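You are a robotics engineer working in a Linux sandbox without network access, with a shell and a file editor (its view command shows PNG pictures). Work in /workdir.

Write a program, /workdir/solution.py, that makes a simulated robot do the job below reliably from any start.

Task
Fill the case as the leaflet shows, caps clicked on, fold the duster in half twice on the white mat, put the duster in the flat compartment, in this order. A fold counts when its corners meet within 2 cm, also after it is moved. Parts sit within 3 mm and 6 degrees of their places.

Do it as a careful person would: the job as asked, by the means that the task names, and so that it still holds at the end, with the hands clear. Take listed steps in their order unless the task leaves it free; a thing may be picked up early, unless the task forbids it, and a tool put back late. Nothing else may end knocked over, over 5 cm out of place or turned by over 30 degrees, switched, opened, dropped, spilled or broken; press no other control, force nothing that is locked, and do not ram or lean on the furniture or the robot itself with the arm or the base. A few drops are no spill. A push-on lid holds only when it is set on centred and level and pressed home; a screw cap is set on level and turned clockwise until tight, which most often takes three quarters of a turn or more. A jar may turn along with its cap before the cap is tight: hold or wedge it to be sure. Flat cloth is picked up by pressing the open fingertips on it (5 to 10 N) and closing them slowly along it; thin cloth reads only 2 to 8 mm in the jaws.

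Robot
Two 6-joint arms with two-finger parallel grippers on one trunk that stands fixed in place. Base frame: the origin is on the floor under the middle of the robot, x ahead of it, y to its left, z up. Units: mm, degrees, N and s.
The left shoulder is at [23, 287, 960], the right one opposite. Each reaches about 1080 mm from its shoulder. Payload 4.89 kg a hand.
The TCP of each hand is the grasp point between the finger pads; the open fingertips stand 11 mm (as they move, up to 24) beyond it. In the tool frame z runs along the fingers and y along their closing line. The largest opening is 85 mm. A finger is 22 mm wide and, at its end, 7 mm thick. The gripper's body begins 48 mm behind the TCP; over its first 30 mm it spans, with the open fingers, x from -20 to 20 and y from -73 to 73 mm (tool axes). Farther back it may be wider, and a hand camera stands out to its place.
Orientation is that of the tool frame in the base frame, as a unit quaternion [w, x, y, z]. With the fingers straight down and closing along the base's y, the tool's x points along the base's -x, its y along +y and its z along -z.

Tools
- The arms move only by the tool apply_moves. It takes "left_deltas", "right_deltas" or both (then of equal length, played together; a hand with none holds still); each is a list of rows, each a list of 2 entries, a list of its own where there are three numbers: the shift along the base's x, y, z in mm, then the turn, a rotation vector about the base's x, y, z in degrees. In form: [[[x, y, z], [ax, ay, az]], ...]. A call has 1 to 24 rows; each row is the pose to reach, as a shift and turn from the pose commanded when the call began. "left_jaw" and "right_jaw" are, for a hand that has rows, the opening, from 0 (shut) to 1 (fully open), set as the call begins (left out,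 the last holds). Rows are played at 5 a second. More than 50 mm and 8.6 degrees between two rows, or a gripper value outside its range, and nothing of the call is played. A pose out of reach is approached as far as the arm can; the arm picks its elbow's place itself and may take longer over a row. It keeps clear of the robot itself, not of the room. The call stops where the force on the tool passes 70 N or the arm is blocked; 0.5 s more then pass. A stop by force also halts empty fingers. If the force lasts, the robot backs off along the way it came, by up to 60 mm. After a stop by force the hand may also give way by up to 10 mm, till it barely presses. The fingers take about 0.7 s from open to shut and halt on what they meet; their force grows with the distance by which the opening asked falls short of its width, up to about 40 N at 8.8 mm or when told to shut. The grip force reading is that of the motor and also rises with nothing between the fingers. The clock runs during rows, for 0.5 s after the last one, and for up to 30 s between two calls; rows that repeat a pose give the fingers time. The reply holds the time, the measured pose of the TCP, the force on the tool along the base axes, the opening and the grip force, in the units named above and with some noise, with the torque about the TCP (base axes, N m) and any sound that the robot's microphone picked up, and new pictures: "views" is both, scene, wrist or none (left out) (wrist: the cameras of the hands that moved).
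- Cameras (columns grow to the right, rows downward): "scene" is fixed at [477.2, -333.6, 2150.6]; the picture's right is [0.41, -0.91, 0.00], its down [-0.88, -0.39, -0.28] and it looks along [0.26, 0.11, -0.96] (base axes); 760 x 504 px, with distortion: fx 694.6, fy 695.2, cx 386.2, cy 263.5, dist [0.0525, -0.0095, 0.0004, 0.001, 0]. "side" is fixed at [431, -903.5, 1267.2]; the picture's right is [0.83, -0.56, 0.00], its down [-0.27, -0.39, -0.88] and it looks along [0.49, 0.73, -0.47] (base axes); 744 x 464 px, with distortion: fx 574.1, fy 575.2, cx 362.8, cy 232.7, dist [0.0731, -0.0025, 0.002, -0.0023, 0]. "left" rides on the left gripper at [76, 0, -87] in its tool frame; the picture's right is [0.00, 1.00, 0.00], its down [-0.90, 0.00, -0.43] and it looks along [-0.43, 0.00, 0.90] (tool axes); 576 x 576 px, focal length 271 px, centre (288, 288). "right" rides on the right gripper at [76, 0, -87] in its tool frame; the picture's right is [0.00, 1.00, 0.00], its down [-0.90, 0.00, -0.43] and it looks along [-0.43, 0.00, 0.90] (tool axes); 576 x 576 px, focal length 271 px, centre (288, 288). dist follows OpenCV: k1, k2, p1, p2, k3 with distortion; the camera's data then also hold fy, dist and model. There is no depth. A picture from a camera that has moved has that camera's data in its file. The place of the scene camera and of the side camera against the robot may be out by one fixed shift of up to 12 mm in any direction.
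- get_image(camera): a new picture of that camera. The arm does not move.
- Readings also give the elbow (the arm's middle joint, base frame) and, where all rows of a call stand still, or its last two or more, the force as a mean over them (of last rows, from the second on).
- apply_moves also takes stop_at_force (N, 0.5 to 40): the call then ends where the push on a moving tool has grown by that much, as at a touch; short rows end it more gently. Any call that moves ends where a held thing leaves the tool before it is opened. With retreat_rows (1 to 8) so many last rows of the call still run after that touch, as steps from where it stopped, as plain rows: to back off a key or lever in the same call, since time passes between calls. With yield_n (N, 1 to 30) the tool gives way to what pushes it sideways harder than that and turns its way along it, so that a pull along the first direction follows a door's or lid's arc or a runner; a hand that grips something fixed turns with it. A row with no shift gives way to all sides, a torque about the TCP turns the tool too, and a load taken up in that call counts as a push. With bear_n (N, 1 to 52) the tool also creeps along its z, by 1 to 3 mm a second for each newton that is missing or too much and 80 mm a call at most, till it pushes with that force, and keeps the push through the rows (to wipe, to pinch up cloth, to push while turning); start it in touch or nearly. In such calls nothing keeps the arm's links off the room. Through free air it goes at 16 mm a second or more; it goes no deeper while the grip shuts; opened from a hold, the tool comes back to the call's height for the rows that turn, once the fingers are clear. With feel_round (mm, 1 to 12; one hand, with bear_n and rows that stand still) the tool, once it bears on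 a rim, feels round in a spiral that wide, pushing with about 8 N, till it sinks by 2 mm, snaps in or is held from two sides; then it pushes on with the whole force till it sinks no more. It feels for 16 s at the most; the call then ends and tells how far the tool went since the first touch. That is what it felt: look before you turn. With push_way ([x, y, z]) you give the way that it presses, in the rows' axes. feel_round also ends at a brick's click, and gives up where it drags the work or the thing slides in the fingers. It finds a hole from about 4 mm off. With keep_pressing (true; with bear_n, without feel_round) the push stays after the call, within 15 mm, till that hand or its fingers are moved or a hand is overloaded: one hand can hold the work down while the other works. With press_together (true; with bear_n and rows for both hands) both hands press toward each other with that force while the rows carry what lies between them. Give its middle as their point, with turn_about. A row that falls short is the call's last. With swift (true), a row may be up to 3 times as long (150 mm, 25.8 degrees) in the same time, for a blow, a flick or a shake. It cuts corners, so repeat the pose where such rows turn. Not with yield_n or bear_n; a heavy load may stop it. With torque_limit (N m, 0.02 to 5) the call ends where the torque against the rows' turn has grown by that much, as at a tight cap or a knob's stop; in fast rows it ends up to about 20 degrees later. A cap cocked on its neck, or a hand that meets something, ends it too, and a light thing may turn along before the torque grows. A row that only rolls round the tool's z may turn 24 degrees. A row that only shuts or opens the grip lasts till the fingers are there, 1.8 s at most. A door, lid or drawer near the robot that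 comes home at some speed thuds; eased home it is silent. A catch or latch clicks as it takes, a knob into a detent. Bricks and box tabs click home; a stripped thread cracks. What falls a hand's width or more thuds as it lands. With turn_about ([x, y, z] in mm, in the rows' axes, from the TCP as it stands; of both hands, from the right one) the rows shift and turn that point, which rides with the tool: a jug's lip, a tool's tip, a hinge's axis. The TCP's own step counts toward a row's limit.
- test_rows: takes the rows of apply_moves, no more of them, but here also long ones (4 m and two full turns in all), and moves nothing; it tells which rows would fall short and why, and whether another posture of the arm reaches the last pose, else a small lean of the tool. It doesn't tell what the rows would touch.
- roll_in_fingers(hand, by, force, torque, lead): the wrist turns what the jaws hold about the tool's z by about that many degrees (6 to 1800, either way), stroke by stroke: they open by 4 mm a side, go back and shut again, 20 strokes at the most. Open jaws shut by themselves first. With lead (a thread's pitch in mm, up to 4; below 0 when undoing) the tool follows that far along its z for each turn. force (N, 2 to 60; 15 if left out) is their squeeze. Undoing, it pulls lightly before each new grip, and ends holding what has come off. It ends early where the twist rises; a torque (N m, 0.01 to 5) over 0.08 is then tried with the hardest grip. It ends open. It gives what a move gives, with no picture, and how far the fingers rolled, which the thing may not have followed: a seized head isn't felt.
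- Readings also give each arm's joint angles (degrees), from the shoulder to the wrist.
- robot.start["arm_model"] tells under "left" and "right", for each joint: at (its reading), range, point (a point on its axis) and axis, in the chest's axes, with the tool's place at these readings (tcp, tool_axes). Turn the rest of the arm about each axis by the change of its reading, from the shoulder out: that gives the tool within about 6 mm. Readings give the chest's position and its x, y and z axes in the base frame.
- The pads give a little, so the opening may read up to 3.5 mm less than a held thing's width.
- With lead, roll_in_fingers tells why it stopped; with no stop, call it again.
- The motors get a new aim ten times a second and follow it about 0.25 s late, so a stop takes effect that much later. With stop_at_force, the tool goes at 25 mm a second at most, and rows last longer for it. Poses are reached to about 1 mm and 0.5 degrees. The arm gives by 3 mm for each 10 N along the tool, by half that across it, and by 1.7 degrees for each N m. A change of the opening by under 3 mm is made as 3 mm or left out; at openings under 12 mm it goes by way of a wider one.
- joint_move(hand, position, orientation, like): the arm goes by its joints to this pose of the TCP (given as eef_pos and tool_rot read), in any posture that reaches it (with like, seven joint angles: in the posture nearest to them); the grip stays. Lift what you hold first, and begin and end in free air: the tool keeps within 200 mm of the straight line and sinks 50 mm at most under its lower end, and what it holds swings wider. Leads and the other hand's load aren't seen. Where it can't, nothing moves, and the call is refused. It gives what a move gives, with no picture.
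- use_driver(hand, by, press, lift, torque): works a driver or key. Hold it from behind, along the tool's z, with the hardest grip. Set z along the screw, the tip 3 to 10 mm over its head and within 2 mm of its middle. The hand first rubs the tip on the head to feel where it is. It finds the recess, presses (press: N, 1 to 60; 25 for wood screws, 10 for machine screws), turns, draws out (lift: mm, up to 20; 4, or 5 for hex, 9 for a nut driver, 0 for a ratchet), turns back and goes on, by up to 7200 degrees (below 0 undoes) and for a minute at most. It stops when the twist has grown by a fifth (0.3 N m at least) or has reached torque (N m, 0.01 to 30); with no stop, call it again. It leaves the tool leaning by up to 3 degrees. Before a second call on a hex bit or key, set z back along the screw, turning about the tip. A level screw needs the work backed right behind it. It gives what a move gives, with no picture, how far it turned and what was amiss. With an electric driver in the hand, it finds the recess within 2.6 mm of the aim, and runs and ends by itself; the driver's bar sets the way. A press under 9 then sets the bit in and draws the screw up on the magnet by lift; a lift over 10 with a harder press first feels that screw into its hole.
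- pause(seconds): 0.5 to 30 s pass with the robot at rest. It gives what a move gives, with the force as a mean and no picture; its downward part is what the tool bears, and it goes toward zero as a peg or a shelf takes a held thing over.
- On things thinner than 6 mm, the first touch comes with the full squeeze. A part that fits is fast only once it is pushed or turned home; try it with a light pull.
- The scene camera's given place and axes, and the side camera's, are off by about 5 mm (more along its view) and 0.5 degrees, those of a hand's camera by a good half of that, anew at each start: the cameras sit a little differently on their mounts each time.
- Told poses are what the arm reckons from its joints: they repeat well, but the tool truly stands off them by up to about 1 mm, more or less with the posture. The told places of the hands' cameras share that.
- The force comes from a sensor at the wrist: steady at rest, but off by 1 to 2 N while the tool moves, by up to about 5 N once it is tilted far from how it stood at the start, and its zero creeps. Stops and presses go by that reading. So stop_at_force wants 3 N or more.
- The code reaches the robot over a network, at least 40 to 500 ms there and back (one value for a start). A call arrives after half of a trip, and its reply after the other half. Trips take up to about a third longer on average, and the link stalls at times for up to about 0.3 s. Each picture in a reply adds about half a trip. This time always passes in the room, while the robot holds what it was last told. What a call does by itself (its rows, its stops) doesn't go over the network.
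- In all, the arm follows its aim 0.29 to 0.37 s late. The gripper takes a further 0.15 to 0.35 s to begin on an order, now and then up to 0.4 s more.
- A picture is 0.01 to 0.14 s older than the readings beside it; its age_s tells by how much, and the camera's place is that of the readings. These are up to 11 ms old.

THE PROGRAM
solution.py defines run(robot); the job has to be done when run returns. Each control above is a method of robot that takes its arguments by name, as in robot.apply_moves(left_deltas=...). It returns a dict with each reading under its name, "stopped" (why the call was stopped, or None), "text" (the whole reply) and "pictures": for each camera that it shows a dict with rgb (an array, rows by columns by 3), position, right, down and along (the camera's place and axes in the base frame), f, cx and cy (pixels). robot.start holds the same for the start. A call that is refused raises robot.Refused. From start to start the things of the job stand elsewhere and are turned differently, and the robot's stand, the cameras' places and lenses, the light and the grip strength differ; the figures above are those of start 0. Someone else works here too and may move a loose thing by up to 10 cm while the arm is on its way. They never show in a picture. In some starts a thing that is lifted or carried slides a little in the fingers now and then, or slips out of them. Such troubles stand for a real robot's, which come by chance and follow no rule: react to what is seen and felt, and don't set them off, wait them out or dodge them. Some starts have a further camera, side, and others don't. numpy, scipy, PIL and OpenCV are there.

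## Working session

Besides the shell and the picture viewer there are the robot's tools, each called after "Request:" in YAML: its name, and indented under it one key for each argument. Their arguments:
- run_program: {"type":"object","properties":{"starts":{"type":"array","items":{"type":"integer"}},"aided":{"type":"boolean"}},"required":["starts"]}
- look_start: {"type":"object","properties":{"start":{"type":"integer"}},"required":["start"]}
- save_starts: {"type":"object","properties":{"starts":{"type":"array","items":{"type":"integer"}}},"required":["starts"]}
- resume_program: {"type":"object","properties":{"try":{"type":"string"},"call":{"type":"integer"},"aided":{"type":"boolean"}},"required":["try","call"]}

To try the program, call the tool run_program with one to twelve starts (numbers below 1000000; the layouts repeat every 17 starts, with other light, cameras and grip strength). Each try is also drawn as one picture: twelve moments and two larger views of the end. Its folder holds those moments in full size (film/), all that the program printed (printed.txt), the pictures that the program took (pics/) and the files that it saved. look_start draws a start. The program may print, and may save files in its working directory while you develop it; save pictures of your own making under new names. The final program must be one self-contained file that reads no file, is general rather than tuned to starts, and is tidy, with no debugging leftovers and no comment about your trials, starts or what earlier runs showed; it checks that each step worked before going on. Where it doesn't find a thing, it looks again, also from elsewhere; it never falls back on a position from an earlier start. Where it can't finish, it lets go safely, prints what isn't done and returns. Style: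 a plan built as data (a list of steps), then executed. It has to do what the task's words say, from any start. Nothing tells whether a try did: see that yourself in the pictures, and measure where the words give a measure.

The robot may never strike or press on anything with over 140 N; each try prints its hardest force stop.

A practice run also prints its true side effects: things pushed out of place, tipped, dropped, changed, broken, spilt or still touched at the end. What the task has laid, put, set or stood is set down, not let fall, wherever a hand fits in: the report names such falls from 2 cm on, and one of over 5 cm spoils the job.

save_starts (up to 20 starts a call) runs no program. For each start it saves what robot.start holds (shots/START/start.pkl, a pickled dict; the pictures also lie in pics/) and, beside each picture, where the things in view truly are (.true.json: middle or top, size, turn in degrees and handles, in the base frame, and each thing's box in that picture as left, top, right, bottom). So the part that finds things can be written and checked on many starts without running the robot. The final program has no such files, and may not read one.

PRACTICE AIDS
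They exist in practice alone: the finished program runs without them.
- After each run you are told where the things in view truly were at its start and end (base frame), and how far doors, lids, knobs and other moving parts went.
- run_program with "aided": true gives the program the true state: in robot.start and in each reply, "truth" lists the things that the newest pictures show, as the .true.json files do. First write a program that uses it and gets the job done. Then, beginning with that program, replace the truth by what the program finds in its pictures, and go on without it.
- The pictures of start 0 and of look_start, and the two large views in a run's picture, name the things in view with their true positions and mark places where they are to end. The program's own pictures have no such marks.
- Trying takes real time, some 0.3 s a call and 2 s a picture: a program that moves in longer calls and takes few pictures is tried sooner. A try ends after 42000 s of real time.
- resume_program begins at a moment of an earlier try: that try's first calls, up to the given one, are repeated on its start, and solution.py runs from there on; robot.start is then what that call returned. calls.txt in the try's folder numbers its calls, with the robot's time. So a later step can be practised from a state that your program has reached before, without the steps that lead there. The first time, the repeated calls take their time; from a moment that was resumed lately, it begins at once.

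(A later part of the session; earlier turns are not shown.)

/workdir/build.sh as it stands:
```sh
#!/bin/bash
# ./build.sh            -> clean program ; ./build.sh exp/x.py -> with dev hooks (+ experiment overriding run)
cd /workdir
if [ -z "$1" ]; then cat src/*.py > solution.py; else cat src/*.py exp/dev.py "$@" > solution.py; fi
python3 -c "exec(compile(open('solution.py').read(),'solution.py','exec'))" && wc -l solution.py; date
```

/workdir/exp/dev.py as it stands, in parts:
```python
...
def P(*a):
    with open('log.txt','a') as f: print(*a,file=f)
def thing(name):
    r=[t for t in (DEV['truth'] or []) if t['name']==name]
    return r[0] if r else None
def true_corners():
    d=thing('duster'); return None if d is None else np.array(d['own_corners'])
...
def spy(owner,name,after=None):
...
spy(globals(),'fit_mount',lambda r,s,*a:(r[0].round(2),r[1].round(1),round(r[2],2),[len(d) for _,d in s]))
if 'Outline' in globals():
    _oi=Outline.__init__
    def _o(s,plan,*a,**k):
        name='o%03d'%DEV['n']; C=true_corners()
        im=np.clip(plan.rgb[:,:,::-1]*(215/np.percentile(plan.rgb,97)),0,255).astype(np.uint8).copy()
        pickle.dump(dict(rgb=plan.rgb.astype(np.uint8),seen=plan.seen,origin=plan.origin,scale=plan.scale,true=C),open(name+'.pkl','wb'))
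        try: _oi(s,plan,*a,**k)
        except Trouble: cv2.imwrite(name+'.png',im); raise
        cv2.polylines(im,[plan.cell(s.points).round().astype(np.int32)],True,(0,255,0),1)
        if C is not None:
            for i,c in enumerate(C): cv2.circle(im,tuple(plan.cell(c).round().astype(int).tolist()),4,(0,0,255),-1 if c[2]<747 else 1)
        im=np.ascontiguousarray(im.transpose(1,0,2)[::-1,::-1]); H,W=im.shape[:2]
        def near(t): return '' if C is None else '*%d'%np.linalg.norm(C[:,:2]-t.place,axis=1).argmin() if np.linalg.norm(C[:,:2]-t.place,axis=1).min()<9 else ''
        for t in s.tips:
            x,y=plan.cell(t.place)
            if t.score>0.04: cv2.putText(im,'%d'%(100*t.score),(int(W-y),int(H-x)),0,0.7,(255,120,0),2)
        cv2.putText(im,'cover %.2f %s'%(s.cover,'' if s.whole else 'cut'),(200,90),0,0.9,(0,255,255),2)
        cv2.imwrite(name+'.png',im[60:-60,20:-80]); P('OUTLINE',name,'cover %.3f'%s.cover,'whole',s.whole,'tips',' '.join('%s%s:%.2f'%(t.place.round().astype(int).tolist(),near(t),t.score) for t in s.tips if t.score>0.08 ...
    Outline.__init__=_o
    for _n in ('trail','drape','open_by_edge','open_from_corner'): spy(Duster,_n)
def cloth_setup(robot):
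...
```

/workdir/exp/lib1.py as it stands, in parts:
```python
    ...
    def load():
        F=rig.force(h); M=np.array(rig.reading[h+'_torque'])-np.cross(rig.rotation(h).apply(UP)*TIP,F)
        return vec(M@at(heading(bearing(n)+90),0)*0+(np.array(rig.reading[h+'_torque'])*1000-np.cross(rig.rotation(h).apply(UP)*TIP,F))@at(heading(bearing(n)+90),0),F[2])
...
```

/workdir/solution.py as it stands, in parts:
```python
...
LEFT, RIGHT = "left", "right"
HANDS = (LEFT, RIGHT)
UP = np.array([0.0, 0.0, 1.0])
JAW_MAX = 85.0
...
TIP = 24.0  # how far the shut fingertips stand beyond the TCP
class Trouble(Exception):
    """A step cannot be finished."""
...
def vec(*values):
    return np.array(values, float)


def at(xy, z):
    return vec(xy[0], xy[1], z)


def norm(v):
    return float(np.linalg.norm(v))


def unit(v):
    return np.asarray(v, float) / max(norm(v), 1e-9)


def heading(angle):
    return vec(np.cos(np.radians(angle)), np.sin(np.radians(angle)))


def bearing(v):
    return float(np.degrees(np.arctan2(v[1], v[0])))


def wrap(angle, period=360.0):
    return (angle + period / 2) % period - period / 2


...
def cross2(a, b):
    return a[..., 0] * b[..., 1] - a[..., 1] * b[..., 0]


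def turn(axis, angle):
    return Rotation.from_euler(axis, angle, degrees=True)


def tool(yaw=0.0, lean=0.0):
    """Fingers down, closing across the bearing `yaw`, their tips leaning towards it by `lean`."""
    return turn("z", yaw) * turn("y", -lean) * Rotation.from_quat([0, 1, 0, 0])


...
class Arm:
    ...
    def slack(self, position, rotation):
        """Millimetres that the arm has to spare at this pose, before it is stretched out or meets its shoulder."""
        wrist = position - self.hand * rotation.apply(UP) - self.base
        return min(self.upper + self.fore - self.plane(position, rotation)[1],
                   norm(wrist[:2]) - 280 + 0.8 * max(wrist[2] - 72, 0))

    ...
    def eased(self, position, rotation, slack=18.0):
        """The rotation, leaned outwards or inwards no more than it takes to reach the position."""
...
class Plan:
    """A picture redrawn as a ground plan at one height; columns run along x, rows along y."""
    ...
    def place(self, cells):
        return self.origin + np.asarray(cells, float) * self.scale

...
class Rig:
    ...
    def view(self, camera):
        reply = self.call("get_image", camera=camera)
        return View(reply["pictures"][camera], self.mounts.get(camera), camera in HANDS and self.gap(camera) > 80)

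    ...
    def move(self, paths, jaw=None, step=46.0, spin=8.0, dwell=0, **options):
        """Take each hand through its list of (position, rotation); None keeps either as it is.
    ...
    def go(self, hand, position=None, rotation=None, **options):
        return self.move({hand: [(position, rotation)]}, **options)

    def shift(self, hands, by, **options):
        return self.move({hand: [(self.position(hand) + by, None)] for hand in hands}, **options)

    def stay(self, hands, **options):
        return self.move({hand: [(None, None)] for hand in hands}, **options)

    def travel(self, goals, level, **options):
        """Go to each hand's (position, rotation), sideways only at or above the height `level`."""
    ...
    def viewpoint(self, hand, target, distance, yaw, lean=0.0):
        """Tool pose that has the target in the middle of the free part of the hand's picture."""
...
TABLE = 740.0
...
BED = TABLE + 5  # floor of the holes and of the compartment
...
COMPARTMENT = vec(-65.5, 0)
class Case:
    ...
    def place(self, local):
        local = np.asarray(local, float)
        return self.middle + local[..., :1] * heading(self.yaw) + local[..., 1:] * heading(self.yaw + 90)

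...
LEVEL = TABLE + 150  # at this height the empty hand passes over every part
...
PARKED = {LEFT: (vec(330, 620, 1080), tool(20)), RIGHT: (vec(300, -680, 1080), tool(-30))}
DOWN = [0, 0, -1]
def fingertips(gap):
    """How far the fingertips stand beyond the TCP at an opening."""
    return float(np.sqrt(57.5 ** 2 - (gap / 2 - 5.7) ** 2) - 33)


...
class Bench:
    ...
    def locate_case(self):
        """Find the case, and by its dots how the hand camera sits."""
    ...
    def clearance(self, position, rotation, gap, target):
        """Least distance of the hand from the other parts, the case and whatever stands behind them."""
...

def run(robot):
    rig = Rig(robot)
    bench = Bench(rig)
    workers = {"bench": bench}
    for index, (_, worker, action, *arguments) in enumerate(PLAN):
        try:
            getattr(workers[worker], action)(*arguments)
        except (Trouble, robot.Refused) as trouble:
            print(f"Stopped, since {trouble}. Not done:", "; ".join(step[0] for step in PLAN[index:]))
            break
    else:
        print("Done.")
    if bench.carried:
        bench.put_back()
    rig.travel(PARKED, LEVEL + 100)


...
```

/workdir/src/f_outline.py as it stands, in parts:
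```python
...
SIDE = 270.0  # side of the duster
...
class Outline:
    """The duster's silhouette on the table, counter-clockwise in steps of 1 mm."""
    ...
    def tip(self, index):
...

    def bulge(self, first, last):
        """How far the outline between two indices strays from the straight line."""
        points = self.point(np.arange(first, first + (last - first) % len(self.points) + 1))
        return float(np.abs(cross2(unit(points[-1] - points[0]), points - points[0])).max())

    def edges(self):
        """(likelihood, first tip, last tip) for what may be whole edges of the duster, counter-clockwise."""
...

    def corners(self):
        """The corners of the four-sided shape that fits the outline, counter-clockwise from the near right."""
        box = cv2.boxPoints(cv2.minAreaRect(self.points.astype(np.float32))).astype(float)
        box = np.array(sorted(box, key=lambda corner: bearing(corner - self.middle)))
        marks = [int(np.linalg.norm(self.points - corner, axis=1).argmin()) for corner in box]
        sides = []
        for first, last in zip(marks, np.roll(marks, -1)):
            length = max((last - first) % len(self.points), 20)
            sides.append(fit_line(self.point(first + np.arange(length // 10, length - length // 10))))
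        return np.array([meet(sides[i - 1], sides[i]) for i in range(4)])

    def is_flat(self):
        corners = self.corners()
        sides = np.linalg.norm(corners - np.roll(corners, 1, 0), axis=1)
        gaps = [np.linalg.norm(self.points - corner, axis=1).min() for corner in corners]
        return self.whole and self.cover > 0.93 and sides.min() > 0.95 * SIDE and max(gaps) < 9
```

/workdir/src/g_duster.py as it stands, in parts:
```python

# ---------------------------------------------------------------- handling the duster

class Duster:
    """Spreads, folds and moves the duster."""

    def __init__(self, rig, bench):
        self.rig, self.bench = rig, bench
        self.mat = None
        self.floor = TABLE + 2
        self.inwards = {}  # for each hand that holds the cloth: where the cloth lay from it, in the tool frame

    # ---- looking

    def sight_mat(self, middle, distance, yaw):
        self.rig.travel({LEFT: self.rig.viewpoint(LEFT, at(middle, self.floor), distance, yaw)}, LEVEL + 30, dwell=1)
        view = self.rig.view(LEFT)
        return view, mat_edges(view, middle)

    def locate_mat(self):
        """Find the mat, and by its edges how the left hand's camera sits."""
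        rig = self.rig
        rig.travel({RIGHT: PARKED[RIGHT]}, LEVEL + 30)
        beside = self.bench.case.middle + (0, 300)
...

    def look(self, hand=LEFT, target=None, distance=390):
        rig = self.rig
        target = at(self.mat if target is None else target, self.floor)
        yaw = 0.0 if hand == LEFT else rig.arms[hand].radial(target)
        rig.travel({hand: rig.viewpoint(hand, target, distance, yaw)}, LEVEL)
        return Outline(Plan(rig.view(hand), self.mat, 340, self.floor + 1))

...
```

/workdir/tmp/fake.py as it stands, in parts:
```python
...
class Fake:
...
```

```bash
cd /workdir && cp src/g_duster.py tmp/g_duster_old.py && python3 - <<'E'
import pickle
st=pickle.load(open('shots/1/start.pkl','rb'))
print(st['arm_model']['left']['range'])
E
cat tmp/fake_cloth.py | head -70; cat tmp/fake.py | head -80
```

```text
[[-170.0, 170.0], [-95.0, 112.0], [0.0, 0.0], [2.0, 164.0], [-66.0, 273.0], [-170.0, 170.0], [-175.0, 175.0]]
import sys; sys.path.insert(0,'/workdir/tmp')
from fake import *
os.makedirs('/tmp/fk',exist_ok=True); os.chdir('/tmp/fk'); os.system('rm -f /tmp/fk/*')
G={}; exec(compile(open('/workdir/solution.py').read(),'solution.py','exec'),G)
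class PP(G['Plan']):
    def __init__(s,d): s._rgb=d['rgb'].astype(np.float32); s.seen=d['seen']; s.origin=d['origin']; s.scale=d['scale']
    rgb=property(lambda s:s._rgb)
seq=sys.argv[2:]
def look(s,*a,**k):
    f=seq.pop(0) if len(seq)>1 else seq[0]
    return G['Outline'](PP(pickle.load(open('/workdir/runs/'+f+'.pkl','rb'))))
G['Duster'].look=look
G['run'](Fake(int(sys.argv[1])))
# kinematic stand-in for the robot: checks row limits and catches crashes before a real try
import pickle, json, sys, os, numpy as np
from scipy.spatial.transform import Rotation as Ro
class Fake:
    class Refused(Exception): pass
    def __init__(s,i):
        s.start=pickle.load(open(f'/workdir/shots/{i}/start.pkl','rb')); s.r=dict(s.start)
        s.start['truth']=json.load(open(f'/workdir/shots/{i}/pics/000_scene.true.json'))['things']
    def apply_moves(s,**a):
        r=dict(s.r); r['text']=''; r['stopped']=None
        for h in('left','right'):
            if h+'_deltas' not in a: continue
            D=np.array(a[h+'_deltas']); assert len(D)<=24
            Z=np.concatenate([np.zeros((1,2,3)),D]); k=3 if a.get('swift') else 1
            assert np.linalg.norm(np.diff(Z[:,0],axis=0),axis=1).max()<=50*k
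            R=Ro.from_rotvec(Z[:,1],degrees=True); assert np.degrees((R[1:]*R[:-1].inv()).magnitude()).max()<=8.6*k
            r[h+'_eef_pos']=(np.array(r[h+'_eef_pos'])+D[-1,0]).round(1); q=r[h+'_tool_rot']; q=(R[-1]*Ro.from_quat([*q[1:],q[0]])).as_quat(); r[h+'_tool_rot']=[q[3],*q[:3]]
            if h+'_jaw' in a: r[h+'_finger_gap']=max(1.6,85*a[h+'_jaw'])
            r['t']+=len(D)/5/(1+('left_deltas' in a and 'right_deltas' in a))
        r['t']+=.8; s.r=r; return r
    def get_image(s,camera):
        r=dict(s.r); r['pictures']={camera:s.start['pictures']['scene']}; return r
    def pause(s,seconds): return s.r
if __name__=='__main__':
    os.makedirs('/tmp/fk',exist_ok=True); os.chdir('/tmp/fk'); os.system('rm -f /tmp/fk/*')
    G={}; exec(compile(open('/workdir/solution.py').read(),'solution.py','exec'),G)
    for i in sys.argv[1:]: G['run'](Fake(int(i)))
```

```bash
cd /workdir && python3 - <<'E'
old=open('tmp/g_duster_old.py').read()
look=old[old.index('    def sight_mat'):old.index('    def look(self')]
new='''

# ---------------------------------------------------------------- handling the duster

SIDES = {LEFT: 1, RIGHT: -1}
OPEN = 44.0  # opening of the jaws when they are set on the cloth
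PLY = 0.65  # thickness of one layer under a fingertip
TRAIL = 45.0  # bearing along which the duster is trailed over the mat


class Duster:
    """Spreads, folds and moves the duster."""

    def __init__(self, rig, bench):
        self.rig, self.bench = rig, bench
        self.mat = None
        self.floor = TABLE + 2
        self.holding = set()

    # ---- looking

'''+look+'''    def look(self, hand=LEFT, target=None, distance=390, height=1):
        """The duster's outline from above a place, for edges that lie `height` above the mat."""
        rig = self.rig
        target = at(self.mat if target is None else target, self.floor)
        if hand == LEFT:
            goals = {LEFT: rig.viewpoint(LEFT, target, distance, 0), RIGHT: PARKED[RIGHT]}
        else:
            goals = {RIGHT: rig.viewpoint(RIGHT, target, distance, rig.arms[RIGHT].radial(target))}
        rig.travel(goals, LEVEL, jaw=JAW_MAX, dwell=1)
        return Outline(Plan(rig.view(hand), target, 340, self.floor + height))

    # ---- holding

    def tips(self, hand):
        return self.rig.position(hand) + self.rig.rotation(hand).apply(UP) * TIP

    def yaw(self, hand):
        return bearing(self.rig.rotation(hand).apply(vec(0, 1, 0))) - 90

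    def holds(self, hands):
        return all(self.rig.gap(hand) > 0.45 for hand in hands)

    def stance(self, spot, rotation, gap, height):
        """The pose that has the lowest edges of the fingertips round a spot, at a height above the mat."""
        width = rotation.apply(vec(1, 0, 0))
        low = width * (-11 * np.clip(width[2] / 0.15, -1, 1))
        return at(spot, self.floor + height) - low - rotation.apply(UP) * fingertips(gap), rotation

    def grip_rotation(self, hand, spot, closing, then_turn=0.0, swings=(0,)):
        """How to hold the hand so that it closes along a direction at a spot, or None."""
        arm, options = self.rig.arms[hand], [(200, 0, None)]
        for side, swing, lean in itertools.product((90, -90), swings, range(-36, 37, 4)):
            position, rotation = self.stance(spot, tool(bearing(closing) + side + swing, lean), OPEN, 0)
            twist = arm.twist(position, rotation)
            if arm.slack(position, rotation) > 12 and abs(twist) < 160:
                room = self.bench.clearance(position, rotation, OPEN, spot)
                cost = (abs(swing) + abs(lean) + abs(twist) / 20 + max(abs(twist + then_turn) - 135, 0)
                        + 10 * max(12 - room, 0))
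                options.append((cost, len(options), rotation))
        return min(options)[2]

    def bear(self, poses, force, **options):
        """Slide each hand to its pose while it presses on the mat."""
        self.rig.move({hand: [(at(position, self.rig.position(hand)[2]), rotation)]
                       for hand, (position, rotation) in poses.items()}, bear_n=force, push_way=DOWN, **options)

    def load(self, hand, inward):
        """The moment about the fingertips that tips the hand along a direction, and the force that it bears."""
        force = self.rig.force(hand)
        moment = 1000 * np.array(self.rig.reading[hand + "_torque"]) - np.cross(
            self.tips(hand) - self.rig.position(hand), force)
        return vec(moment @ at(heading(bearing(inward) + 90), 0), force[2])

    def scoop(self, hand, pin, inward, plies, spare=0.0, **freedom):
        """Pin the cloth with one finger and push its rim up with the other; returns whether it is held.

        The hand is tipped until both fingers bear alike, and then so that the outer one is `spare` off the mat.
        """
        rig, rise = self.rig, plies * PLY
        upright = self.grip_rotation(hand, pin - inward * OPEN / 2, inward, **freedom)
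        if upright is None:
            return False
        closing = unit(upright.apply(vec(0, 1, 0))[:2])
        inward = closing * np.sign(closing @ inward)

        def stance(gap, height=0.0):
            tipped = Rotation.from_rotvec(at(heading(bearing(inward) - 90), 0) * np.arctan(rise / (max(gap, 14) + 7)))
            return self.stance(pin - inward * gap / 2, tipped * upright, gap, height)

        rig.travel({hand: stance(OPEN, 40)}, LEVEL - 30, jaw=OPEN)
        rig.go(hand, *stance(OPEN, rise + 4), step=22, dwell=2)
        idle = self.load(hand, inward)
        for _ in range(4):
            self.bear({hand: stance(OPEN)}, 10, dwell=2)
            moment, force = self.load(hand, inward) - idle
            outer = np.clip(moment / max(force, 1) / (OPEN / 2 + 3.5), -1, 1)
            if abs(outer) < 0.4:
                break
            rise = max(rise - 0.9 * outer, 0)
        rise -= spare
        for gap in (36, 28, 20, 12, 0):
            self.bear({hand: stance(gap)}, 10, jaw=gap, dwell=1)
        self.holding.add(hand)
        return self.holds([hand])

    def pinch(self, spots, closing):
        """Pinch up a pleat at each hand's spot; returns whether all hold it."""
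        rotations = {hand: self.grip_rotation(hand, spot, closing) for hand, spot in spots.items()}
        if None in rotations.values():
            return False
        stances = lambda height: {hand: self.stance(spots[hand], rotations[hand], OPEN, height) for hand in spots}
        self.rig.travel(stances(40), LEVEL - 30, jaw=OPEN)
        self.rig.move({hand: [pose] for hand, pose in stances(2).items()}, step=22)
        self.bear(stances(0), 8, dwell=2)
        self.bear(stances(0), 8, dwell=1, jaw=0)
        self.holding.update(spots)
        return self.holds(spots)

    def carry(self, paths, **options):
        """Move the fingertips along paths of (point, rotation); returns whether the cloth stayed in."""
        poses = {hand: [] for hand in paths}
        for hand, path in paths.items():
            for point, rotation in path:
                rotation = self.rig.arms[hand].eased(point + UP * TIP, rotation, 25)
                poses[hand].append((point - rotation.apply(UP) * TIP, rotation))
        self.rig.move(poses, **options)
        return self.holds(paths)

    def brush(self, ways, length, height):
        """Let go of the cloth's rim and brush it down, each hand along its way."""
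        self.rig.stay(ways, jaw=24, dwell=1)
        self.carry({hand: [(at(self.tips(hand)[:2] + way * run, self.floor + height), self.rig.rotation(hand))
                           for run in (2, length)] for hand, way in ways.items()}, step=12)

    def let_go(self, opening=24):
        if self.holding:
            self.rig.stay(self.holding, jaw=opening, dwell=1)
            self.rig.shift(self.holding, UP * 60, step=30)
            self.holding = set()

    # ---- spreading

    def take_corner(self, hand, tip, then_turn=0.0):
        pin = tip.place + tip.inward * np.clip(tip.room - 6, 26, 30)
        return self.scoop(hand, pin, tip.inward, 1, then_turn=then_turn, swings=(0, 12, -12, 24, -24))

    def trail(self):
        """Hang the duster from the left hand and lay it out across the mat, keeping hold."""
        tail, rotation = self.mat + (-160, -150), tool(TRAIL - 90)
        lift = [(at(self.tips(LEFT), self.floor + 170), tool(self.yaw(LEFT))),
                (at(tail + heading(TRAIL) * 30, self.floor + 400), rotation)]
        lay = [(at(tail, self.floor + 365), rotation), (at(tail + heading(TRAIL) * 375, self.floor + 14), rotation)]
        return self.carry({LEFT: lift}, dwell=2) and self.carry({LEFT: lay}, step=36)

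    def neighbour(self):
        """With the duster trailing from the left hand, a corner that shares an edge with the held one, or None."""
        held = self.tips(LEFT)[:2]
        outline = self.look(RIGHT, held - heading(TRAIL) * 230, 330)
        return max((tip for tip in outline.tips if 0.8 < norm(tip.place - held) / SIDE < 1.0 and tip.score > 0.4
                    and 15 < abs(wrap(bearing(held - tip.place) - bearing(tip.inward))) < 75),
                   key=lambda tip: tip.score, default=None)

    def drape(self, turns):
        """Hang the duster from both hands, each turned as given, and lay it down towards the robot."""
        now = {hand: self.tips(hand) for hand in HANDS}
        yaws = {}
        for hand in HANDS:
            radial = self.rig.arms[hand].radial(self.mat)
            first = wrap(self.yaw(hand) - radial)
            yaws[hand] = radial + vec(first, np.clip(first + turns[hand], -145, 145))
        swing, span = wrap(bearing(now[LEFT] - now[RIGHT]) - 90), norm(now[LEFT] - now[RIGHT])

        def follow(stations, **options):
            return self.carry({hand: [(centre + at(heading(90 + swing * (1 - done)) * SIDES[hand] * apart / 2, 0),
                                       tool(np.interp(done, (0, 1), yaws[hand]))) for centre, apart, done in stations]
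                               for hand in HANDS}, **options)

        end, drop = at(self.mat + (-135, -12), self.floor + 4), SIDE - 20
        raised, start = at((now[LEFT] + now[RIGHT]) / 2, self.floor + 130), end + (drop + 15, 0, drop + 20)
        loose = min(span, SIDE - 50) - 20
        if not follow([(raised + (start - raised) * f, loose, f) for f in (0, 1 / 3, 2 / 3, 1)]):
            return False
        follow([(start, SIDE - 10, 1)], stop_at_force=4)
        span = norm(self.tips(LEFT) - self.tips(RIGHT)) - 9
        return self.holds(HANDS) and follow([(start - (12, 0, 25), span, 1), (end + (20, 0, 0), span, 1),
                                             (end, span, 1)], step=34)

    def release_corners(self):
        """Open the jaws away from the cloth, which draws the pleats out, and brush the corners down."""
        ways = {hand: heading(180 - 45 * SIDES[hand]) for hand in HANDS}
        self.rig.stay(HANDS, bear_n=4, push_way=DOWN, dwell=1)
        for gap in (12, 24):
            self.bear({hand: (self.rig.position(hand) + at(way * 6, 0), None) for hand, way in ways.items()},
                      4, jaw=gap, dwell=1)
        self.brush(ways, 45, 4)

    def open_out(self, tip):
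        """Lay the duster out anew from a tip of its outline and, if one shows then, a corner next to it."""
        if not (self.take_corner(LEFT, tip) and self.trail()):
            return
        corner = self.neighbour()
        if corner:
            edge = self.tips(LEFT)[:2] - corner.place
            side = np.sign(cross2(edge, corner.inward))
            turns = {LEFT: 90 - TRAIL - side * (90 + 45 * side),
                     RIGHT: wrap(90 - bearing(corner.inward)) + side * (90 + 45 * side)}
            if self.take_corner(RIGHT, corner, turns[RIGHT]) and self.drape(turns):
                self.release_corners()

    def spread(self):
        """Work the duster flat on the mat."""
        for _ in range(ROUNDS):
            outline = self.look()
            if outline.is_flat():
                return
            self.open_out(max(outline.tips, key=lambda tip: tip.score))
            self.let_go()
        raise Trouble("the duster could not be spread out")

    # ---- folding

    def halve(self):
        """Lift the duster by its middle line, so that the halves hang together, and lay it down."""
        corners = Outline(Plan(self.rig.view(LEFT), self.mat, 340, self.floor + 1)).corners()
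        a, b, c, d = min((np.roll(corners, k, 0) for k in range(4)),
                         key=lambda q: abs(wrap(bearing(q[2] + q[3] - q[0] - q[1]) - 75)))
        spine = (c + d - a - b) / 2
        reach = norm(spine) / 2 - 20
        spots = {hand: (a + b + c + d) / 4 + unit(spine) * side * reach for hand, side in SIDES.items()}
        if self.pinch(spots, unit(b + c - a - d)):
            drop, end = SIDE / 2 - OPEN / 2, self.mat + (-105, -10)
            held = {hand: self.rig.rotation(hand) for hand in HANDS}

            def path(hand, stations):
                return [(at(end + (ahead, SIDES[hand] * (reach - 1)), self.floor + height),
                         turn("z", 90 - bearing(spine)) * held[hand]) for ahead, height in stations]

            self.carry({hand: [(at(self.tips(hand), self.floor + drop + 15), held[hand])] for hand in HANDS},
                       step=30, dwell=2)
            self.carry({hand: path(hand, [(drop + 40, drop + 15)]) for hand in HANDS}, step=30, dwell=2)
            self.carry({hand: path(hand, [(drop + 20, drop + 6), (20, 6), (0, 6)]) for hand in HANDS}, step=30)
        self.let_go()

    def quarter(self):
        """Fold the right end of the halved duster over onto its left end."""
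        a, b, c, d = self.look(target=self.mat + (-60, -10), distance=340, height=5).corners()
        depth = 36
        first, last = heading(bearing(b - a) + 90), heading(bearing(c - d) + 90)
        if self.scoop(LEFT, b + (a - b) * 0.4 + first * depth, first, 2):
            start, end = self.tips(LEFT)[:2], c + (d - c) * 0.4 - last * (depth + 1)
            swing, yaw = wrap(bearing(last) - bearing(first)), self.yaw(LEFT)
            arc = ((0.03, 17), (0.2, 65), (0.45, 89), (0.7, 74), (0.9, 37), (1, 8))
            if self.carry({LEFT: [(at(start + (end - start) * f, self.floor + height), tool(yaw + swing * f))
                                  for f, height in arc]}, step=30):
                self.brush({LEFT: last}, 55, 8)
        self.let_go()

    def stow(self):
        """Draw the folded duster by its second spine into the compartment."""
        a, b, c, d = self.look(target=self.mat + (-60, 55), distance=260, height=5).corners()
        inward = heading(bearing(b - a) + 90)
        if self.scoop(LEFT, (a + b) / 2 + inward * 34, inward, 4, 0.8):
            case = self.bench.case
            home, way = case.place(COMPARTMENT), heading(case.yaw - 90)
            held, rotation = tool(self.yaw(LEFT)), tool(self.yaw(LEFT) + wrap(bearing(-way) - bearing(inward)))
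            self.carry({LEFT: [(at(self.tips(LEFT)[:2] - inward * 10, self.floor + 15), held),
                               (at(home - way * 150, self.floor + 45), rotation)]}, step=20)
            self.carry({LEFT: [(at(home + way * 5, self.floor + 45), rotation),
                               (at(home + way * 40, BED + 10), rotation)]}, step=20)
        self.let_go(14)
        self.look(target=self.bench.case.place(COMPARTMENT), distance=260, height=8)


ROUNDS = 7
'''
open('src/g_duster.py','w').write(new)
s=open('src/f_outline.py').read()
s=s[:s.index('    def bulge')]+s[s.index('    def corners'):]
s=s.replace('self.cover > 0.93 and sides.min() > 0.95 * SIDE and max(gaps) < 9','self.cover > 0.94 and sides.min() > 0.94 * SIDE and max(gaps) < 14')
open('src/f_outline.py','w').write(s)
d=open('exp/dev.py').read()
d=d.replace(",'edges',[round(e[0],2) for e in s.edges()])",",*quad(s))")
d=d.replace("    for _n in ('trail','drape','open_by_edge','open_from_corner'): spy(Duster,_n)","""    for _n in ('open_out','drape','halve','quarter','stow'): spy(Duster,_n)
    spy(Duster,'scoop',lambda r,s,h,*a:(r,h,s.rig.gap(h),'yaw %.0f in %.0f'%(s.yaw(h),bearing(a[1])),'lean %.0f'%np.degrees(np.arccos(-s.rig.rotation(h).apply(UP)[2]))))
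    spy(Duster,'pinch',lambda r,s,*a:(r,[s.rig.gap(h) for h in HANDS]))
    _ld=Duster.load
    def _l(s,h,n):
        r=_ld(s,h,n); P('  load',r.round(1)); return r
    Duster.load=_l
    def quad(s):
        if s.cover<0.2: return []
        Q=s.corners(); C=true_corners(); out=['\\n  QUAD sides',[round(norm(Q[i]-Q[i-1])) for i in (1,2,3,0)],'gaps',[round(np.linalg.norm(s.points-q,axis=1).min()) for q in Q]]
        if C is not None:
            D=sorted(round(norm(a-b)) for a,b in itertools.combinations(C,2))
            out+=['TRUE d',D if D[0]<45 else '',str([(C[i]-at(Q[np.linalg.norm(Q-C[i,:2],axis=1).argmin()],742)).round().astype(int).tolist() for i in range(4)]).replace(' ','')]
        return out""")
d=d.replace("if 'Outline' in globals():","if 1:")
open('exp/dev.py','w').write(d)
open('exp/x_cloth.py','w').write('''
def run(robot):
    rig,b,d=cloth_setup(robot); DEV['cloth']=2; tops=b.tops; b.tops={}
    try:
        b.locate_case(); d.locate_mat(); b.tops=tops
        P('MAT',d.mat,thing('white mat')['top'])
        d.spread(); d.halve(); d.quarter(); d.stow()
    except Trouble as e: P('TROUBLE',e)
''')
E
./build.sh exp/x_cloth.py; cat > tmp/fake_cloth.py <<'E'
import sys; sys.path.insert(0,'/workdir/tmp')
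from fake import *
os.makedirs('/tmp/fk',exist_ok=True); os.chdir('/tmp/fk'); os.system('rm -f /tmp/fk/*')
G={}; exec(compile(open('/workdir/solution.py').read(),'solution.py','exec'),G)
P0=G['Plan']; seq=sys.argv[2:]
class PP(P0):
    def __init__(s,*a,**k):
        f=seq.pop(0) if len(seq)>1 else seq[0]; d=pickle.load(open('/workdir/runs/'+f+'.pkl','rb'))
        s._rgb=d['rgb'].astype(np.float32); s.seen=d['seen']; s.origin=d['origin']; s.scale=d['scale']
    rgb=property(lambda s:s._rgb)
G['Plan']=PP
G['Bench'].locate_case=lambda s:None; G['Duster'].locate_mat=lambda s:None
G['Duster'].neighbour=lambda s:G['Tip'](0,s.tips('left')[:2]-250*G['heading'](45+SG*20),G['heading'](45+SG*65),90,[50,50],50,0)
SG=int(os.environ.get('SG',1))
G['run'](Fake(int(sys.argv[1])))
E
python3 tmp/fake_cloth.py 7 011_start7/o012 011_start7/o035 && grep -v load /tmp/fk/log.txt | sed 's/\[\[.*\]\]//; s/F\[0 0 0\]//g' | cut -c1-150 | grep -v 'scoop/bear'
```

```text
1481 solution.py
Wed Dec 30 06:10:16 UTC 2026
MAT [690. 300.] [690.0, 300.0, 742.0]
#1 t=3 r=0 spread/look  l[ 725.2  300.  1042.9]  g85.0/0 r[ 300. -680. 1080.]  g85.0/0  0.20 z803 
#2 t=3 r=0 spread/look get_image  0.20 z803 
OUTLINE o002 cover 0.202 whole True tips [669, 172]*2:0.69 [599, 375]*0:0.02 
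  QUAD sides [101, 208, 45, 213] gaps [33, 3, 6, 1] TRUE d  
===== open_out []
#3 t=6 r=0 take_corner/scoop  l[666.1 173.9 804.1]  g44.0/0  0.20 z803 
#4 t=8 r=0 take_corner/scoop  l[666.1 173.9 768.8]  g44.0/0  0.20 z803 
  >> scoop (True, 'left', 1.6, 'yaw 57 in 147', 'lean 2')
#11 t=20 r=0 trail/carry  l[ 551.2  171.2 1166. ]  g1.6/0  0.20 z803 
#12 t=24 r=0 trail/carry  l[795.2 415.2 780. ]  g1.6/0  0.20 z803 
#13 t=29 r=0 take_corner/scoop  r[686.9 195.9 804.1]  g44.0/0  0.20 z803 
#14 t=31 r=0 take_corner/scoop  r[686.9 195.9 768.8]  g44.0/0  0.20 z803 
  >> scoop (True, 'right', 1.6, 'yaw 20 in 110', 'lean 2')
===== drape []
#21 t=43 r=0 drape/carry  l[ 820.  388. 1040.]  g1.6/0 r[ 810.6  180.5 1036.8]  g1.6/0  0.20 z803 
#22 t=44 r=0 drape/carry  l[ 820.  418. 1040.]  g1.6/0 r[ 811.6  151.6 1037.6]  g1.6/0  0.20 z803 
#23 t=47 r=0 drape/carry  l[555.  413.5 770. ]  g1.6/0 r[555.  162.5 770. ]  g1.6/0  0.20 z803 
#24 t=48 r=0 open_out/release_corners  l[555.  413.5 770. ]  g1.6/0 r[555.  162.5 770. ]  g1.6/0  0.20 z803 
#25 t=49 r=0 release_corners/bear  l[550.8 417.7 770. ]  g12.0/0 r[550.8 158.3 770. ]  g12.0/0  0.20 z803 
#26 t=51 r=0 release_corners/bear  l[546.6 421.9 770. ]  g24.0/0 r[546.6 154.1 770. ]  g24.0/0  0.20 z803 
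#27 t=52 r=0 release_corners/brush  l[546.6 421.9 770. ]  g24.0/0 r[546.6 154.1 770. ]  g24.0/0  0.20 z803 
#28 t=54 r=0 brush/carry  l[514.8 453.7 770. ]  g24.0/0 r[514.8 122.3 770. ]  g24.0/0  0.20 z803 
#29 t=55 r=0 spread/let_go  l[514.8 453.7 770. ]  g24.0/0 r[514.8 122.3 770. ]  g24.0/0  0.20 z803 
#30 t=56 r=0 spread/let_go  l[514.8 453.7 830. ]  g24.0/0 r[514.8 122.3 830. ]  g24.0/0  0.20 z803 
#31 t=59 r=0 spread/look  l[620.  376.8 966.4]  g85.0/0 r[ 407.4 -278.8  985. ]  g85.0/0  0.20 z803 
#32 t=63 r=0 spread/look  l[ 725.2  300.  1042.8]  g85.0/0 r[ 300. -680. 1080.]  g85.0/0  0.20 z803 
#33 t=63 r=0 spread/look get_image  0.20 z803 
OUTLINE o033 cover 0.948 whole True tips [795, 137]:1.00 [803, 399]:1.00 
  QUAD sides [257, 261, 267, 271] gaps [15, 1, 3, 7] TRUE d  
===== open_out []
#34 t=65 r=0 take_corner/scoop  l[789.9 142.5 804.1]  g44.0/0  0.20 z803 
#35 t=67 r=0 take_corner/scoop  l[789.9 142.5 768.8]  g44.0/0  0.20 z803 
  >> scoop (True, 'left', 1.6, 'yaw 42 in 132', 'lean 2')
#42 t=78 r=0 trail/carry  l[ 551.2  171.2 1166. ]  g1.6/0  0.20 z803 
#43 t=82 r=0 trail/carry  l[795.2 415.2 780. ]  g1.6/0  0.20 z803 
#44 t=88 r=0 take_corner/scoop  r[686.9 195.9 804.1]  g44.0/0  0.20 z803 
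#45 t=90 r=0 take_corner/scoop  r[686.9 195.9 768.8]  g44.0/0  0.20 z803 
  >> scoop (True, 'right', 1.6, 'yaw 20 in 110', 'lean 2')
===== drape []
#52 t=101 r=0 drape/carry  l[ 820.  388. 1040.]  g1.6/0 r[ 810.6  180.5 1036.8]  g1.6/0  0.20 z803 
#53 t=102 r=0 drape/carry  l[ 820.  418. 1040.]  g1.6/0 r[ 811.6  151.6 1037.6]  g1.6/0  0.20 z803 
#54 t=106 r=0 drape/carry  l[555.  413.5 770. ]  g1.6/0 r[555.  162.5 770. ]  g1.6/0  0.20 z803 
#55 t=107 r=0 open_out/release_corners  l[555.  413.5 770. ]  g1.6/0 r[555.  162.5 770. ]  g1.6/0  0.20 z803 
#56 t=108 r=0 release_corners/bear  l[550.8 417.7 770. ]  g12.0/0 r[550.8 158.3 770. ]  g12.0/0  0.20 z803 
#57 t=109 r=0 release_corners/bear  l[546.6 421.9 770. ]  g24.0/0 r[546.6 154.1 770. ]  g24.0/0  0.20 z803 
#58 t=110 r=0 release_corners/brush  l[546.6 421.9 770. ]  g24.0/0 r[546.6 154.1 770. ]  g24.0/0  0.20 z803 
#59 t=112 r=0 brush/carry  l[514.8 453.7 770. ]  g24.0/0 r[514.8 122.3 770. ]  g24.0/0  0.20 z803 
#60 t=113 r=0 spread/let_go  l[514.8 453.7 770. ]  g24.0/0 r[514.8 122.3 770. ]  g24.0/0  0.20 z803 
#61 t=115 r=0 spread/let_go  l[514.8 453.7 830. ]  g24.0/0 r[514.8 122.3 830. ]  g24.0/0  0.20 z803 
#62 t=118 r=0 spread/look  l[620.  376.8 966.4]  g85.0/0 r[ 407.4 -278.8  985. ]  g85.0/0  0.20 z803 
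#63 t=121 r=0 spread/look  l[ 725.2  300.  1042.8]  g85.0/0 r[ 300. -680. 1080.]  g85.0/0  0.20 z803 
#64 t=121 r=0 spread/look get_image  0.20 z803 
OUTLINE o064 cover 0.948 whole True tips [795, 137]:1.00 [803, 399]:1.00 
  QUAD sides [257, 261, 267, 271] gaps [15, 1, 3, 7] TRUE d  
===== open_out []
#65 t=124 r=1 take_corner/scoop  l[789.9 142.5 804.1]  g44.0/0  0.20 z803 
#66 t=125 r=1 take_corner/scoop  l[789.9 142.5 768.8]  g44.0/0  0.20 z803 
  >> scoop (True, 'left', 1.6, 'yaw 42 in 132', 'lean 2')
#73 t=137 r=1 trail/carry  l[ 551.2  171.2 1166. ]  g1.6/0  0.20 z803 
#74 t=141 r=1 trail/carry  l[795.2 415.2 780. ]  g1.6/0  0.20 z803 
#75 t=147 r=1 take_corner/scoop  r[686.9 195.9 804.1]  g44.0/0  0.20 z803 
#76 t=148 r=1 take_corner/scoop  r[686.9 195.9 768.8]  g44.0/0  0.20 z803 
  >> scoop (True, 'right', 1.6, 'yaw 20 in 110', 'lean 2')
===== drape []
#83 t=160 r=1 drape/carry  l[ 820.  388. 1040.]  g1.6/0 r[ 810.6  180.5 1036.8]  g1.6/0  0.20 z803 
#84 t=161 r=1 drape/carry  l[ 820.  418. 1040.]  g1.6/0 r[ 811.6  151.6 1037.6]  g1.6/0  0.20 z803 
#85 t=164 r=1 drape/carry  l[555.  413.5 770. ]  g1.6/0 r[555.  162.5 770. ]  g1.6/0  0.20 z803 
#86 t=165 r=1 open_out/release_corners  l[555.  413.5 770. ]  g1.6/0 r[555.  162.5 770. ]  g1.6/0  0.20 z803 
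#87 t=167 r=1 release_corners/bear  l[550.8 417.7 770. ]  g12.0/0 r[550.8 158.3 770. ]  g12.0/0  0.20 z803 
#88 t=168 r=1 release_corners/bear  l[546.6 421.9 770. ]  g24.0/0 r[546.6 154.1 770. ]  g24.0/0  0.20 z803 
#89 t=169 r=1 release_corners/brush  l[546.6 421.9 770. ]  g24.0/0 r[546.6 154.1 770. ]  g24.0/0  0.20 z803 
#90 t=171 r=1 brush/carry  l[514.8 453.7 770. ]  g24.0/0 r[514.8 122.3 770. ]  g24.0/0  0.20 z803 
#91 t=172 r=1 spread/let_go  l[514.8 453.7 770. ]  g24.0/0 r[514.8 122.3 770. ]  g24.0/0  0.20 z803 
#92 t=173 r=1 spread/let_go  l[514.8 453.7 830. ]  g24.0/0 r[514.8 122.3 830. ]  g24.0/0  0.20 z803 
#93 t=177 r=1 spread/look  l[620.  376.8 966.4]  g85.0/0 r[ 407.4 -278.8  985. ]  g85.0/0  0.20 z803 
#94 t=180 r=1 spread/look  l[ 725.2  300.  1042.8]  g85.0/0 r[ 300. -680. 1080.]  g85.0/0  0.20 z803 
#95 t=180 r=1 spread/look get_image  0.20 z803 
OUTLINE o095 cover 0.948 whole True tips [795, 137]:1.00 [803, 399]:1.00 
  QUAD sides [257, 261, 267, 271] gaps [15, 1, 3, 7] TRUE d  
===== open_out []
#96 t=182 r=1 take_corner/scoop  l[789.9 142.5 804.1]  g44.0/0  0.20 z803 
#97 t=184 r=1 take_corner/scoop  l[789.9 142.5 768.8]  g44.0/0  0.20 z803 
  >> scoop (True, 'left', 1.6, 'yaw 42 in 132', 'lean 2')
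#104 t=195 r=1 trail/carry  l[ 551.2  171.2 1166. ]  g1.6/0  0.20 z803 
#105 t=200 r=1 trail/carry  l[795.2 415.2 780. ]  g1.6/0  0.20 z803 
#106 t=205 r=1 take_corner/scoop  r[686.9 195.9 804.1]  g44.0/0  0.20 z803 
#107 t=207 r=1 take_corner/scoop  r[686.9 195.9 768.8]  g44.0/0  0.20 z803 
  >> scoop (True, 'right', 1.6, 'yaw 20 in 110', 'lean 2')
===== drape []
#114 t=219 r=1 drape/carry  l[ 820.  388. 1040.]  g1.6/0 r[ 810.6  180.5 1036.8]  g1.6/0  0.20 z803 
#115 t=220 r=1 drape/carry  l[ 820.  418. 1040.]  g1.6/0 r[ 811.6  151.6 1037.6]  g1.6/0  0.20 z803 
#116 t=223 r=1 drape/carry  l[555.  413.5 770. ]  g1.6/0 r[555.  162.5 770. ]  g1.6/0  0.20 z803 
#117 t=224 r=1 open_out/release_corners  l[555.  413.5 770. ]  g1.6/0 r[555.  162.5 770. ]  g1.6/0  0.20 z803 
#118 t=225 r=1 release_corners/bear  l[550.8 417.7 770. ]  g12.0/0 r[550.8 158.3 770. ]  g12.0/0  0.20 z803 
#119 t=226 r=1 release_corners/bear  l[546.6 421.9 770. ]  g24.0/0 r[546.6 154.1 770. ]  g24.0/0  0.20 z803 
#120 t=228 r=1 release_corners/brush  l[546.6 421.9 770. ]  g24.0/0 r[546.6 154.1 770. ]  g24.0/0  0.20 z803 
#121 t=229 r=1 brush/carry  l[514.8 453.7 770. ]  g24.0/0 r[514.8 122.3 770. ]  g24.0/0  0.20 z803 
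#122 t=231 r=1 spread/let_go  l[514.8 453.7 770. ]  g24.0/0 r[514.8 122.3 770. ]  g24.0/0  0.20 z803 
#123 t=232 r=1 spread/let_go  l[514.8 453.7 830. ]  g24.0/0 r[514.8 122.3 830. ]  g24.0/0  0.20 z803 
#124 t=235 r=1 spread/look  l[620.  376.8 966.4]  g85.0/0 r[ 407.4 -278.8  985. ]  g85.0/0  0.20 z803 
#125 t=238 r=1 spread/look  l[ 725.2  300.  1042.8]  g85.0/0 r[ 300. -680. 1080.]  g85.0/0  0.20 z803 
#126 t=238 r=1 spread/look get_image  0.20 z803 
OUTLINE o126 cover 0.948 whole True tips [795, 137]:1.00 [803, 399]:1.00 
  QUAD sides [257, 261, 267, 271] gaps [15, 1, 3, 7] TRUE d  
===== open_out []
#127 t=241 r=1 take_corner/scoop  l[789.9 142.5 804.1]  g44.0/0  0.20 z803 
#128 t=242 r=1 take_corner/scoop  l[789.9 142.5 768.8]  g44.0/0  0.20 z803 
  >> scoop (True, 'left', 1.6, 'yaw 42 in 132', 'lean 2')
#135 t=254 r=1 trail/carry  l[ 551.2  171.2 1166. ]  g1.6/0  0.20 z803 
#136 t=258 r=1 trail/carry  l[795.2 415.2 780. ]  g1.6/0  0.20 z803 
#137 t=264 r=1 take_corner/scoop  r[686.9 195.9 804.1]  g44.0/0  0.20 z803 
#138 t=265 r=1 take_corner/scoop  r[686.9 195.9 768.8]  g44.0/0  0.20 z803 
  >> scoop (True, 'right', 1.6, 'yaw 20 in 110', 'lean 2')
===== drape []
#145 t=277 r=1 drape/carry  l[ 820.  388. 1040.]  g1.6/0 r[ 810.6  180.5 1036.8]  g1.6/0  0.20 z803 
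#146 t=278 r=1 drape/carry  l[ 820.  418. 1040.]  g1.6/0 r[ 811.6  151.6 1037.6]  g1.6/0  0.20 z803 
#147 t=281 r=1 drape/carry  l[555.  413.5 770. ]  g1.6/0 r[555.  162.5 770. ]  g1.6/0  0.20 z803 
#148 t=283 r=1 open_out/release_corners  l[555.  413.5 770. ]  g1.6/0 r[555.  162.5 770. ]  g1.6/0  0.20 z803 
#149 t=284 r=1 release_corners/bear  l[550.8 417.7 770. ]  g12.0/0 r[550.8 158.3 770. ]  g12.0/0  0.20 z803 
#150 t=285 r=1 release_corners/bear  l[546.6 421.9 770. ]  g24.0/0 r[546.6 154.1 770. ]  g24.0/0  0.20 z803 
#151 t=286 r=1 release_corners/brush  l[546.6 421.9 770. ]  g24.0/0 r[546.6 154.1 770. ]  g24.0/0  0.20 z803 
#152 t=288 r=1 brush/carry  l[514.8 453.7 770. ]  g24.0/0 r[514.8 122.3 770. ]  g24.0/0  0.20 z803 
#153 t=289 r=1 spread/let_go  l[514.8 453.7 770. ]  g24.0/0 r[514.8 122.3 770. ]  g24.0/0  0.20 z803 
#154 t=290 r=1 spread/let_go  l[514.8 453.7 830. ]  g24.0/0 r[514.8 122.3 830. ]  g24.0/0  0.20 z803 
#155 t=294 r=1 spread/look  l[620.  376.8 966.4]  g85.0/0 r[ 407.4 -278.8  985. ]  g85.0/0  0.20 z803 
#156 t=297 r=1 spread/look  l[ 725.2  300.  1042.8]  g85.0/0 r[ 300. -680. 1080.]  g85.0/0  0.20 z803 
#157 t=297 r=1 spread/look get_image  0.20 z803 
OUTLINE o157 cover 0.948 whole True tips [795, 137]:1.00 [803, 399]:1.00 
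  QUAD sides [257, 261, 267, 271] gaps [15, 1, 3, 7] TRUE d  
===== open_out []
#158 t=299 r=1 take_corner/scoop  l[789.9 142.5 804.1]  g44.0/0  0.20 z803 
#159 t=301 r=1 take_corner/scoop  l[789.9 142.5 768.8]  g44.0/0  0.20 z803 
  >> scoop (True, 'left', 1.6, 'yaw 42 in 132', 'lean 2')
#166 t=313 r=1 trail/carry  l[ 551.2  171.2 1166. ]  g1.6/0  0.20 z803 
#167 t=317 r=1 trail/carry  l[795.2 415.2 780. ]  g1.6/0  0.20 z803 
#168 t=322 r=1 take_corner/scoop  r[686.9 195.9 804.1]  g44.0/0  0.20 z803 
#169 t=324 r=1 take_corner/scoop  r[686.9 195.9 768.8]  g44.0/0  0.20 z803 
  >> scoop (True, 'right', 1.6, 'yaw 20 in 110', 'lean 2')
===== drape []
#176 t=336 r=1 drape/carry  l[ 820.  388. 1040.]  g1.6/0 r[ 810.6  180.5 1036.8]  g1.6/0  0.20 z803 
#177 t=337 r=1 drape/carry  l[ 820.  418. 1040.]  g1.6/0 r[ 811.6  151.6 1037.6]  g1.6/0  0.20 z803 
#178 t=340 r=1 drape/carry  l[555.  413.5 770. ]  g1.6/0 r[555.  162.5 770. ]  g1.6/0  0.20 z803 
#179 t=341 r=1 open_out/release_corners  l[555.  413.5 770. ]  g1.6/0 r[555.  162.5 770. ]  g1.6/0  0.20 z803 
#180 t=342 r=1 release_corners/bear  l[550.8 417.7 770. ]  g12.0/0 r[550.8 158.3 770. ]  g12.0/0  0.20 z803 
#181 t=344 r=1 release_corners/bear  l[546.6 421.9 770. ]  g24.0/0 r[546.6 154.1 770. ]  g24.0/0  0.20 z803 
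#182 t=345 r=1 release_corners/brush  l[546.6 421.9 770. ]  g24.0/0 r[546.6 154.1 770. ]  g24.0/0  0.20 z803 
#183 t=347 r=1 brush/carry  l[514.8 453.7 770. ]  g24.0/0 r[514.8 122.3 770. ]  g24.0/0  0.20 z803 
#184 t=348 r=1 spread/let_go  l[514.8 453.7 770. ]  g24.0/0 r[514.8 122.3 770. ]  g24.0/0  0.20 z803 
#185 t=349 r=1 spread/let_go  l[514.8 453.7 830. ]  g24.0/0 r[514.8 122.3 830. ]  g24.0/0  0.20 z803 
#186 t=352 r=1 spread/look  l[620.  376.8 966.4]  g85.0/0 r[ 407.4 -278.8  985. ]  g85.0/0  0.20 z803 
#187 t=356 r=1 spread/look  l[ 725.2  300.  1042.8]  g85.0/0 r[ 300. -680. 1080.]  g85.0/0  0.20 z803 
#188 t=356 r=1 spread/look get_image  0.20 z803 
OUTLINE o188 cover 0.948 whole True tips [795, 137]:1.00 [803, 399]:1.00 
  QUAD sides [257, 261, 267, 271] gaps [15, 1, 3, 7] TRUE d  
===== open_out []
#189 t=358 r=1 take_corner/scoop  l[789.9 142.5 804.1]  g44.0/0  0.20 z803 
#190 t=360 r=1 take_corner/scoop  l[789.9 142.5 768.8]  g44.0/0  0.20 z803 
  >> scoop (True, 'left', 1.6, 'yaw 42 in 132', 'lean 2')
#197 t=371 r=1 trail/carry  l[ 551.2  171.2 1166. ]  g1.6/0  0.20 z803 
#198 t=375 r=1 trail/carry  l[795.2 415.2 780. ]  g1.6/0  0.20 z803 
#199 t=381 r=2 take_corner/scoop  r[686.9 195.9 804.1]  g44.0/0  0.20 z803 
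#200 t=383 r=2 take_corner/scoop  r[686.9 195.9 768.8]  g44.0/0  0.20 z803 
  >> scoop (True, 'right', 1.6, 'yaw 20 in 110', 'lean 2')
===== drape []
#207 t=394 r=2 drape/carry  l[ 820.  388. 1040.]  g1.6/0 r[ 810.6  180.5 1036.8]  g1.6/0  0.20 z803 
#208 t=395 r=2 drape/carry  l[ 820.  418. 1040.]  g1.6/0 r[ 811.6  151.6 1037.6]  g1.6/0  0.20 z803 
#209 t=399 r=2 drape/carry  l[555.  413.5 770. ]  g1.6/0 r[555.  162.5 770. ]  g1.6/0  0.20 z803 
#210 t=400 r=2 open_out/release_corners  l[555.  413.5 770. ]  g1.6/0 r[555.  162.5 770. ]  g1.6/0  0.20 z803 
#211 t=401 r=2 release_corners/bear  l[550.8 417.7 770. ]  g12.0/0 r[550.8 158.3 770. ]  g12.0/0  0.20 z803 
#212 t=402 r=2 release_corners/bear  l[546.6 421.9 770. ]  g24.0/0 r[546.6 154.1 770. ]  g24.0/0  0.20 z803 
#213 t=403 r=2 release_corners/brush  l[546.6 421.9 770. ]  g24.0/0 r[546.6 154.1 770. ]  g24.0/0  0.20 z803 
#214 t=405 r=2 brush/carry  l[514.8 453.7 770. ]  g24.0/0 r[514.8 122.3 770. ]  g24.0/0  0.20 z803 
#215 t=406 r=2 spread/let_go  l[514.8 453.7 770. ]  g24.0/0 r[514.8 122.3 770. ]  g24.0/0  0.20 z803 
#216 t=408 r=2 spread/let_go  l[514.8 453.7 830. ]  g24.0/0 r[514.8 122.3 830. ]  g24.0/0  0.20 z803 
TROUBLE the duster could not be spread out
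```

```bash
cd /workdir && sed -i 's/max(gaps) < 14/max(gaps) < 16/; ' src/f_outline.py && sed -i 's/^ROUNDS = 7/ROUNDS = 5/' src/g_duster.py && ./build.sh exp/x_cloth.py && for s in 3 14; do SG=-1 python3 tmp/fake_cloth.py $s 011_start7/o012 011_start7/o035 2>&1 | tail -3;  grep -c . /tmp/fk/log.txt; grep -E '=====|TROUB' /tmp/fk/log.txt | tr '\n' ' '; done
```

```text
1481 solution.py
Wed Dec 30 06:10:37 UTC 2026
104
===== open_out [] ===== drape [] ===== halve [] ===== quarter [] ===== stow [] 105
===== open_out [] ===== drape [] ===== halve [] ===== quarter [] ===== stow [] 
```

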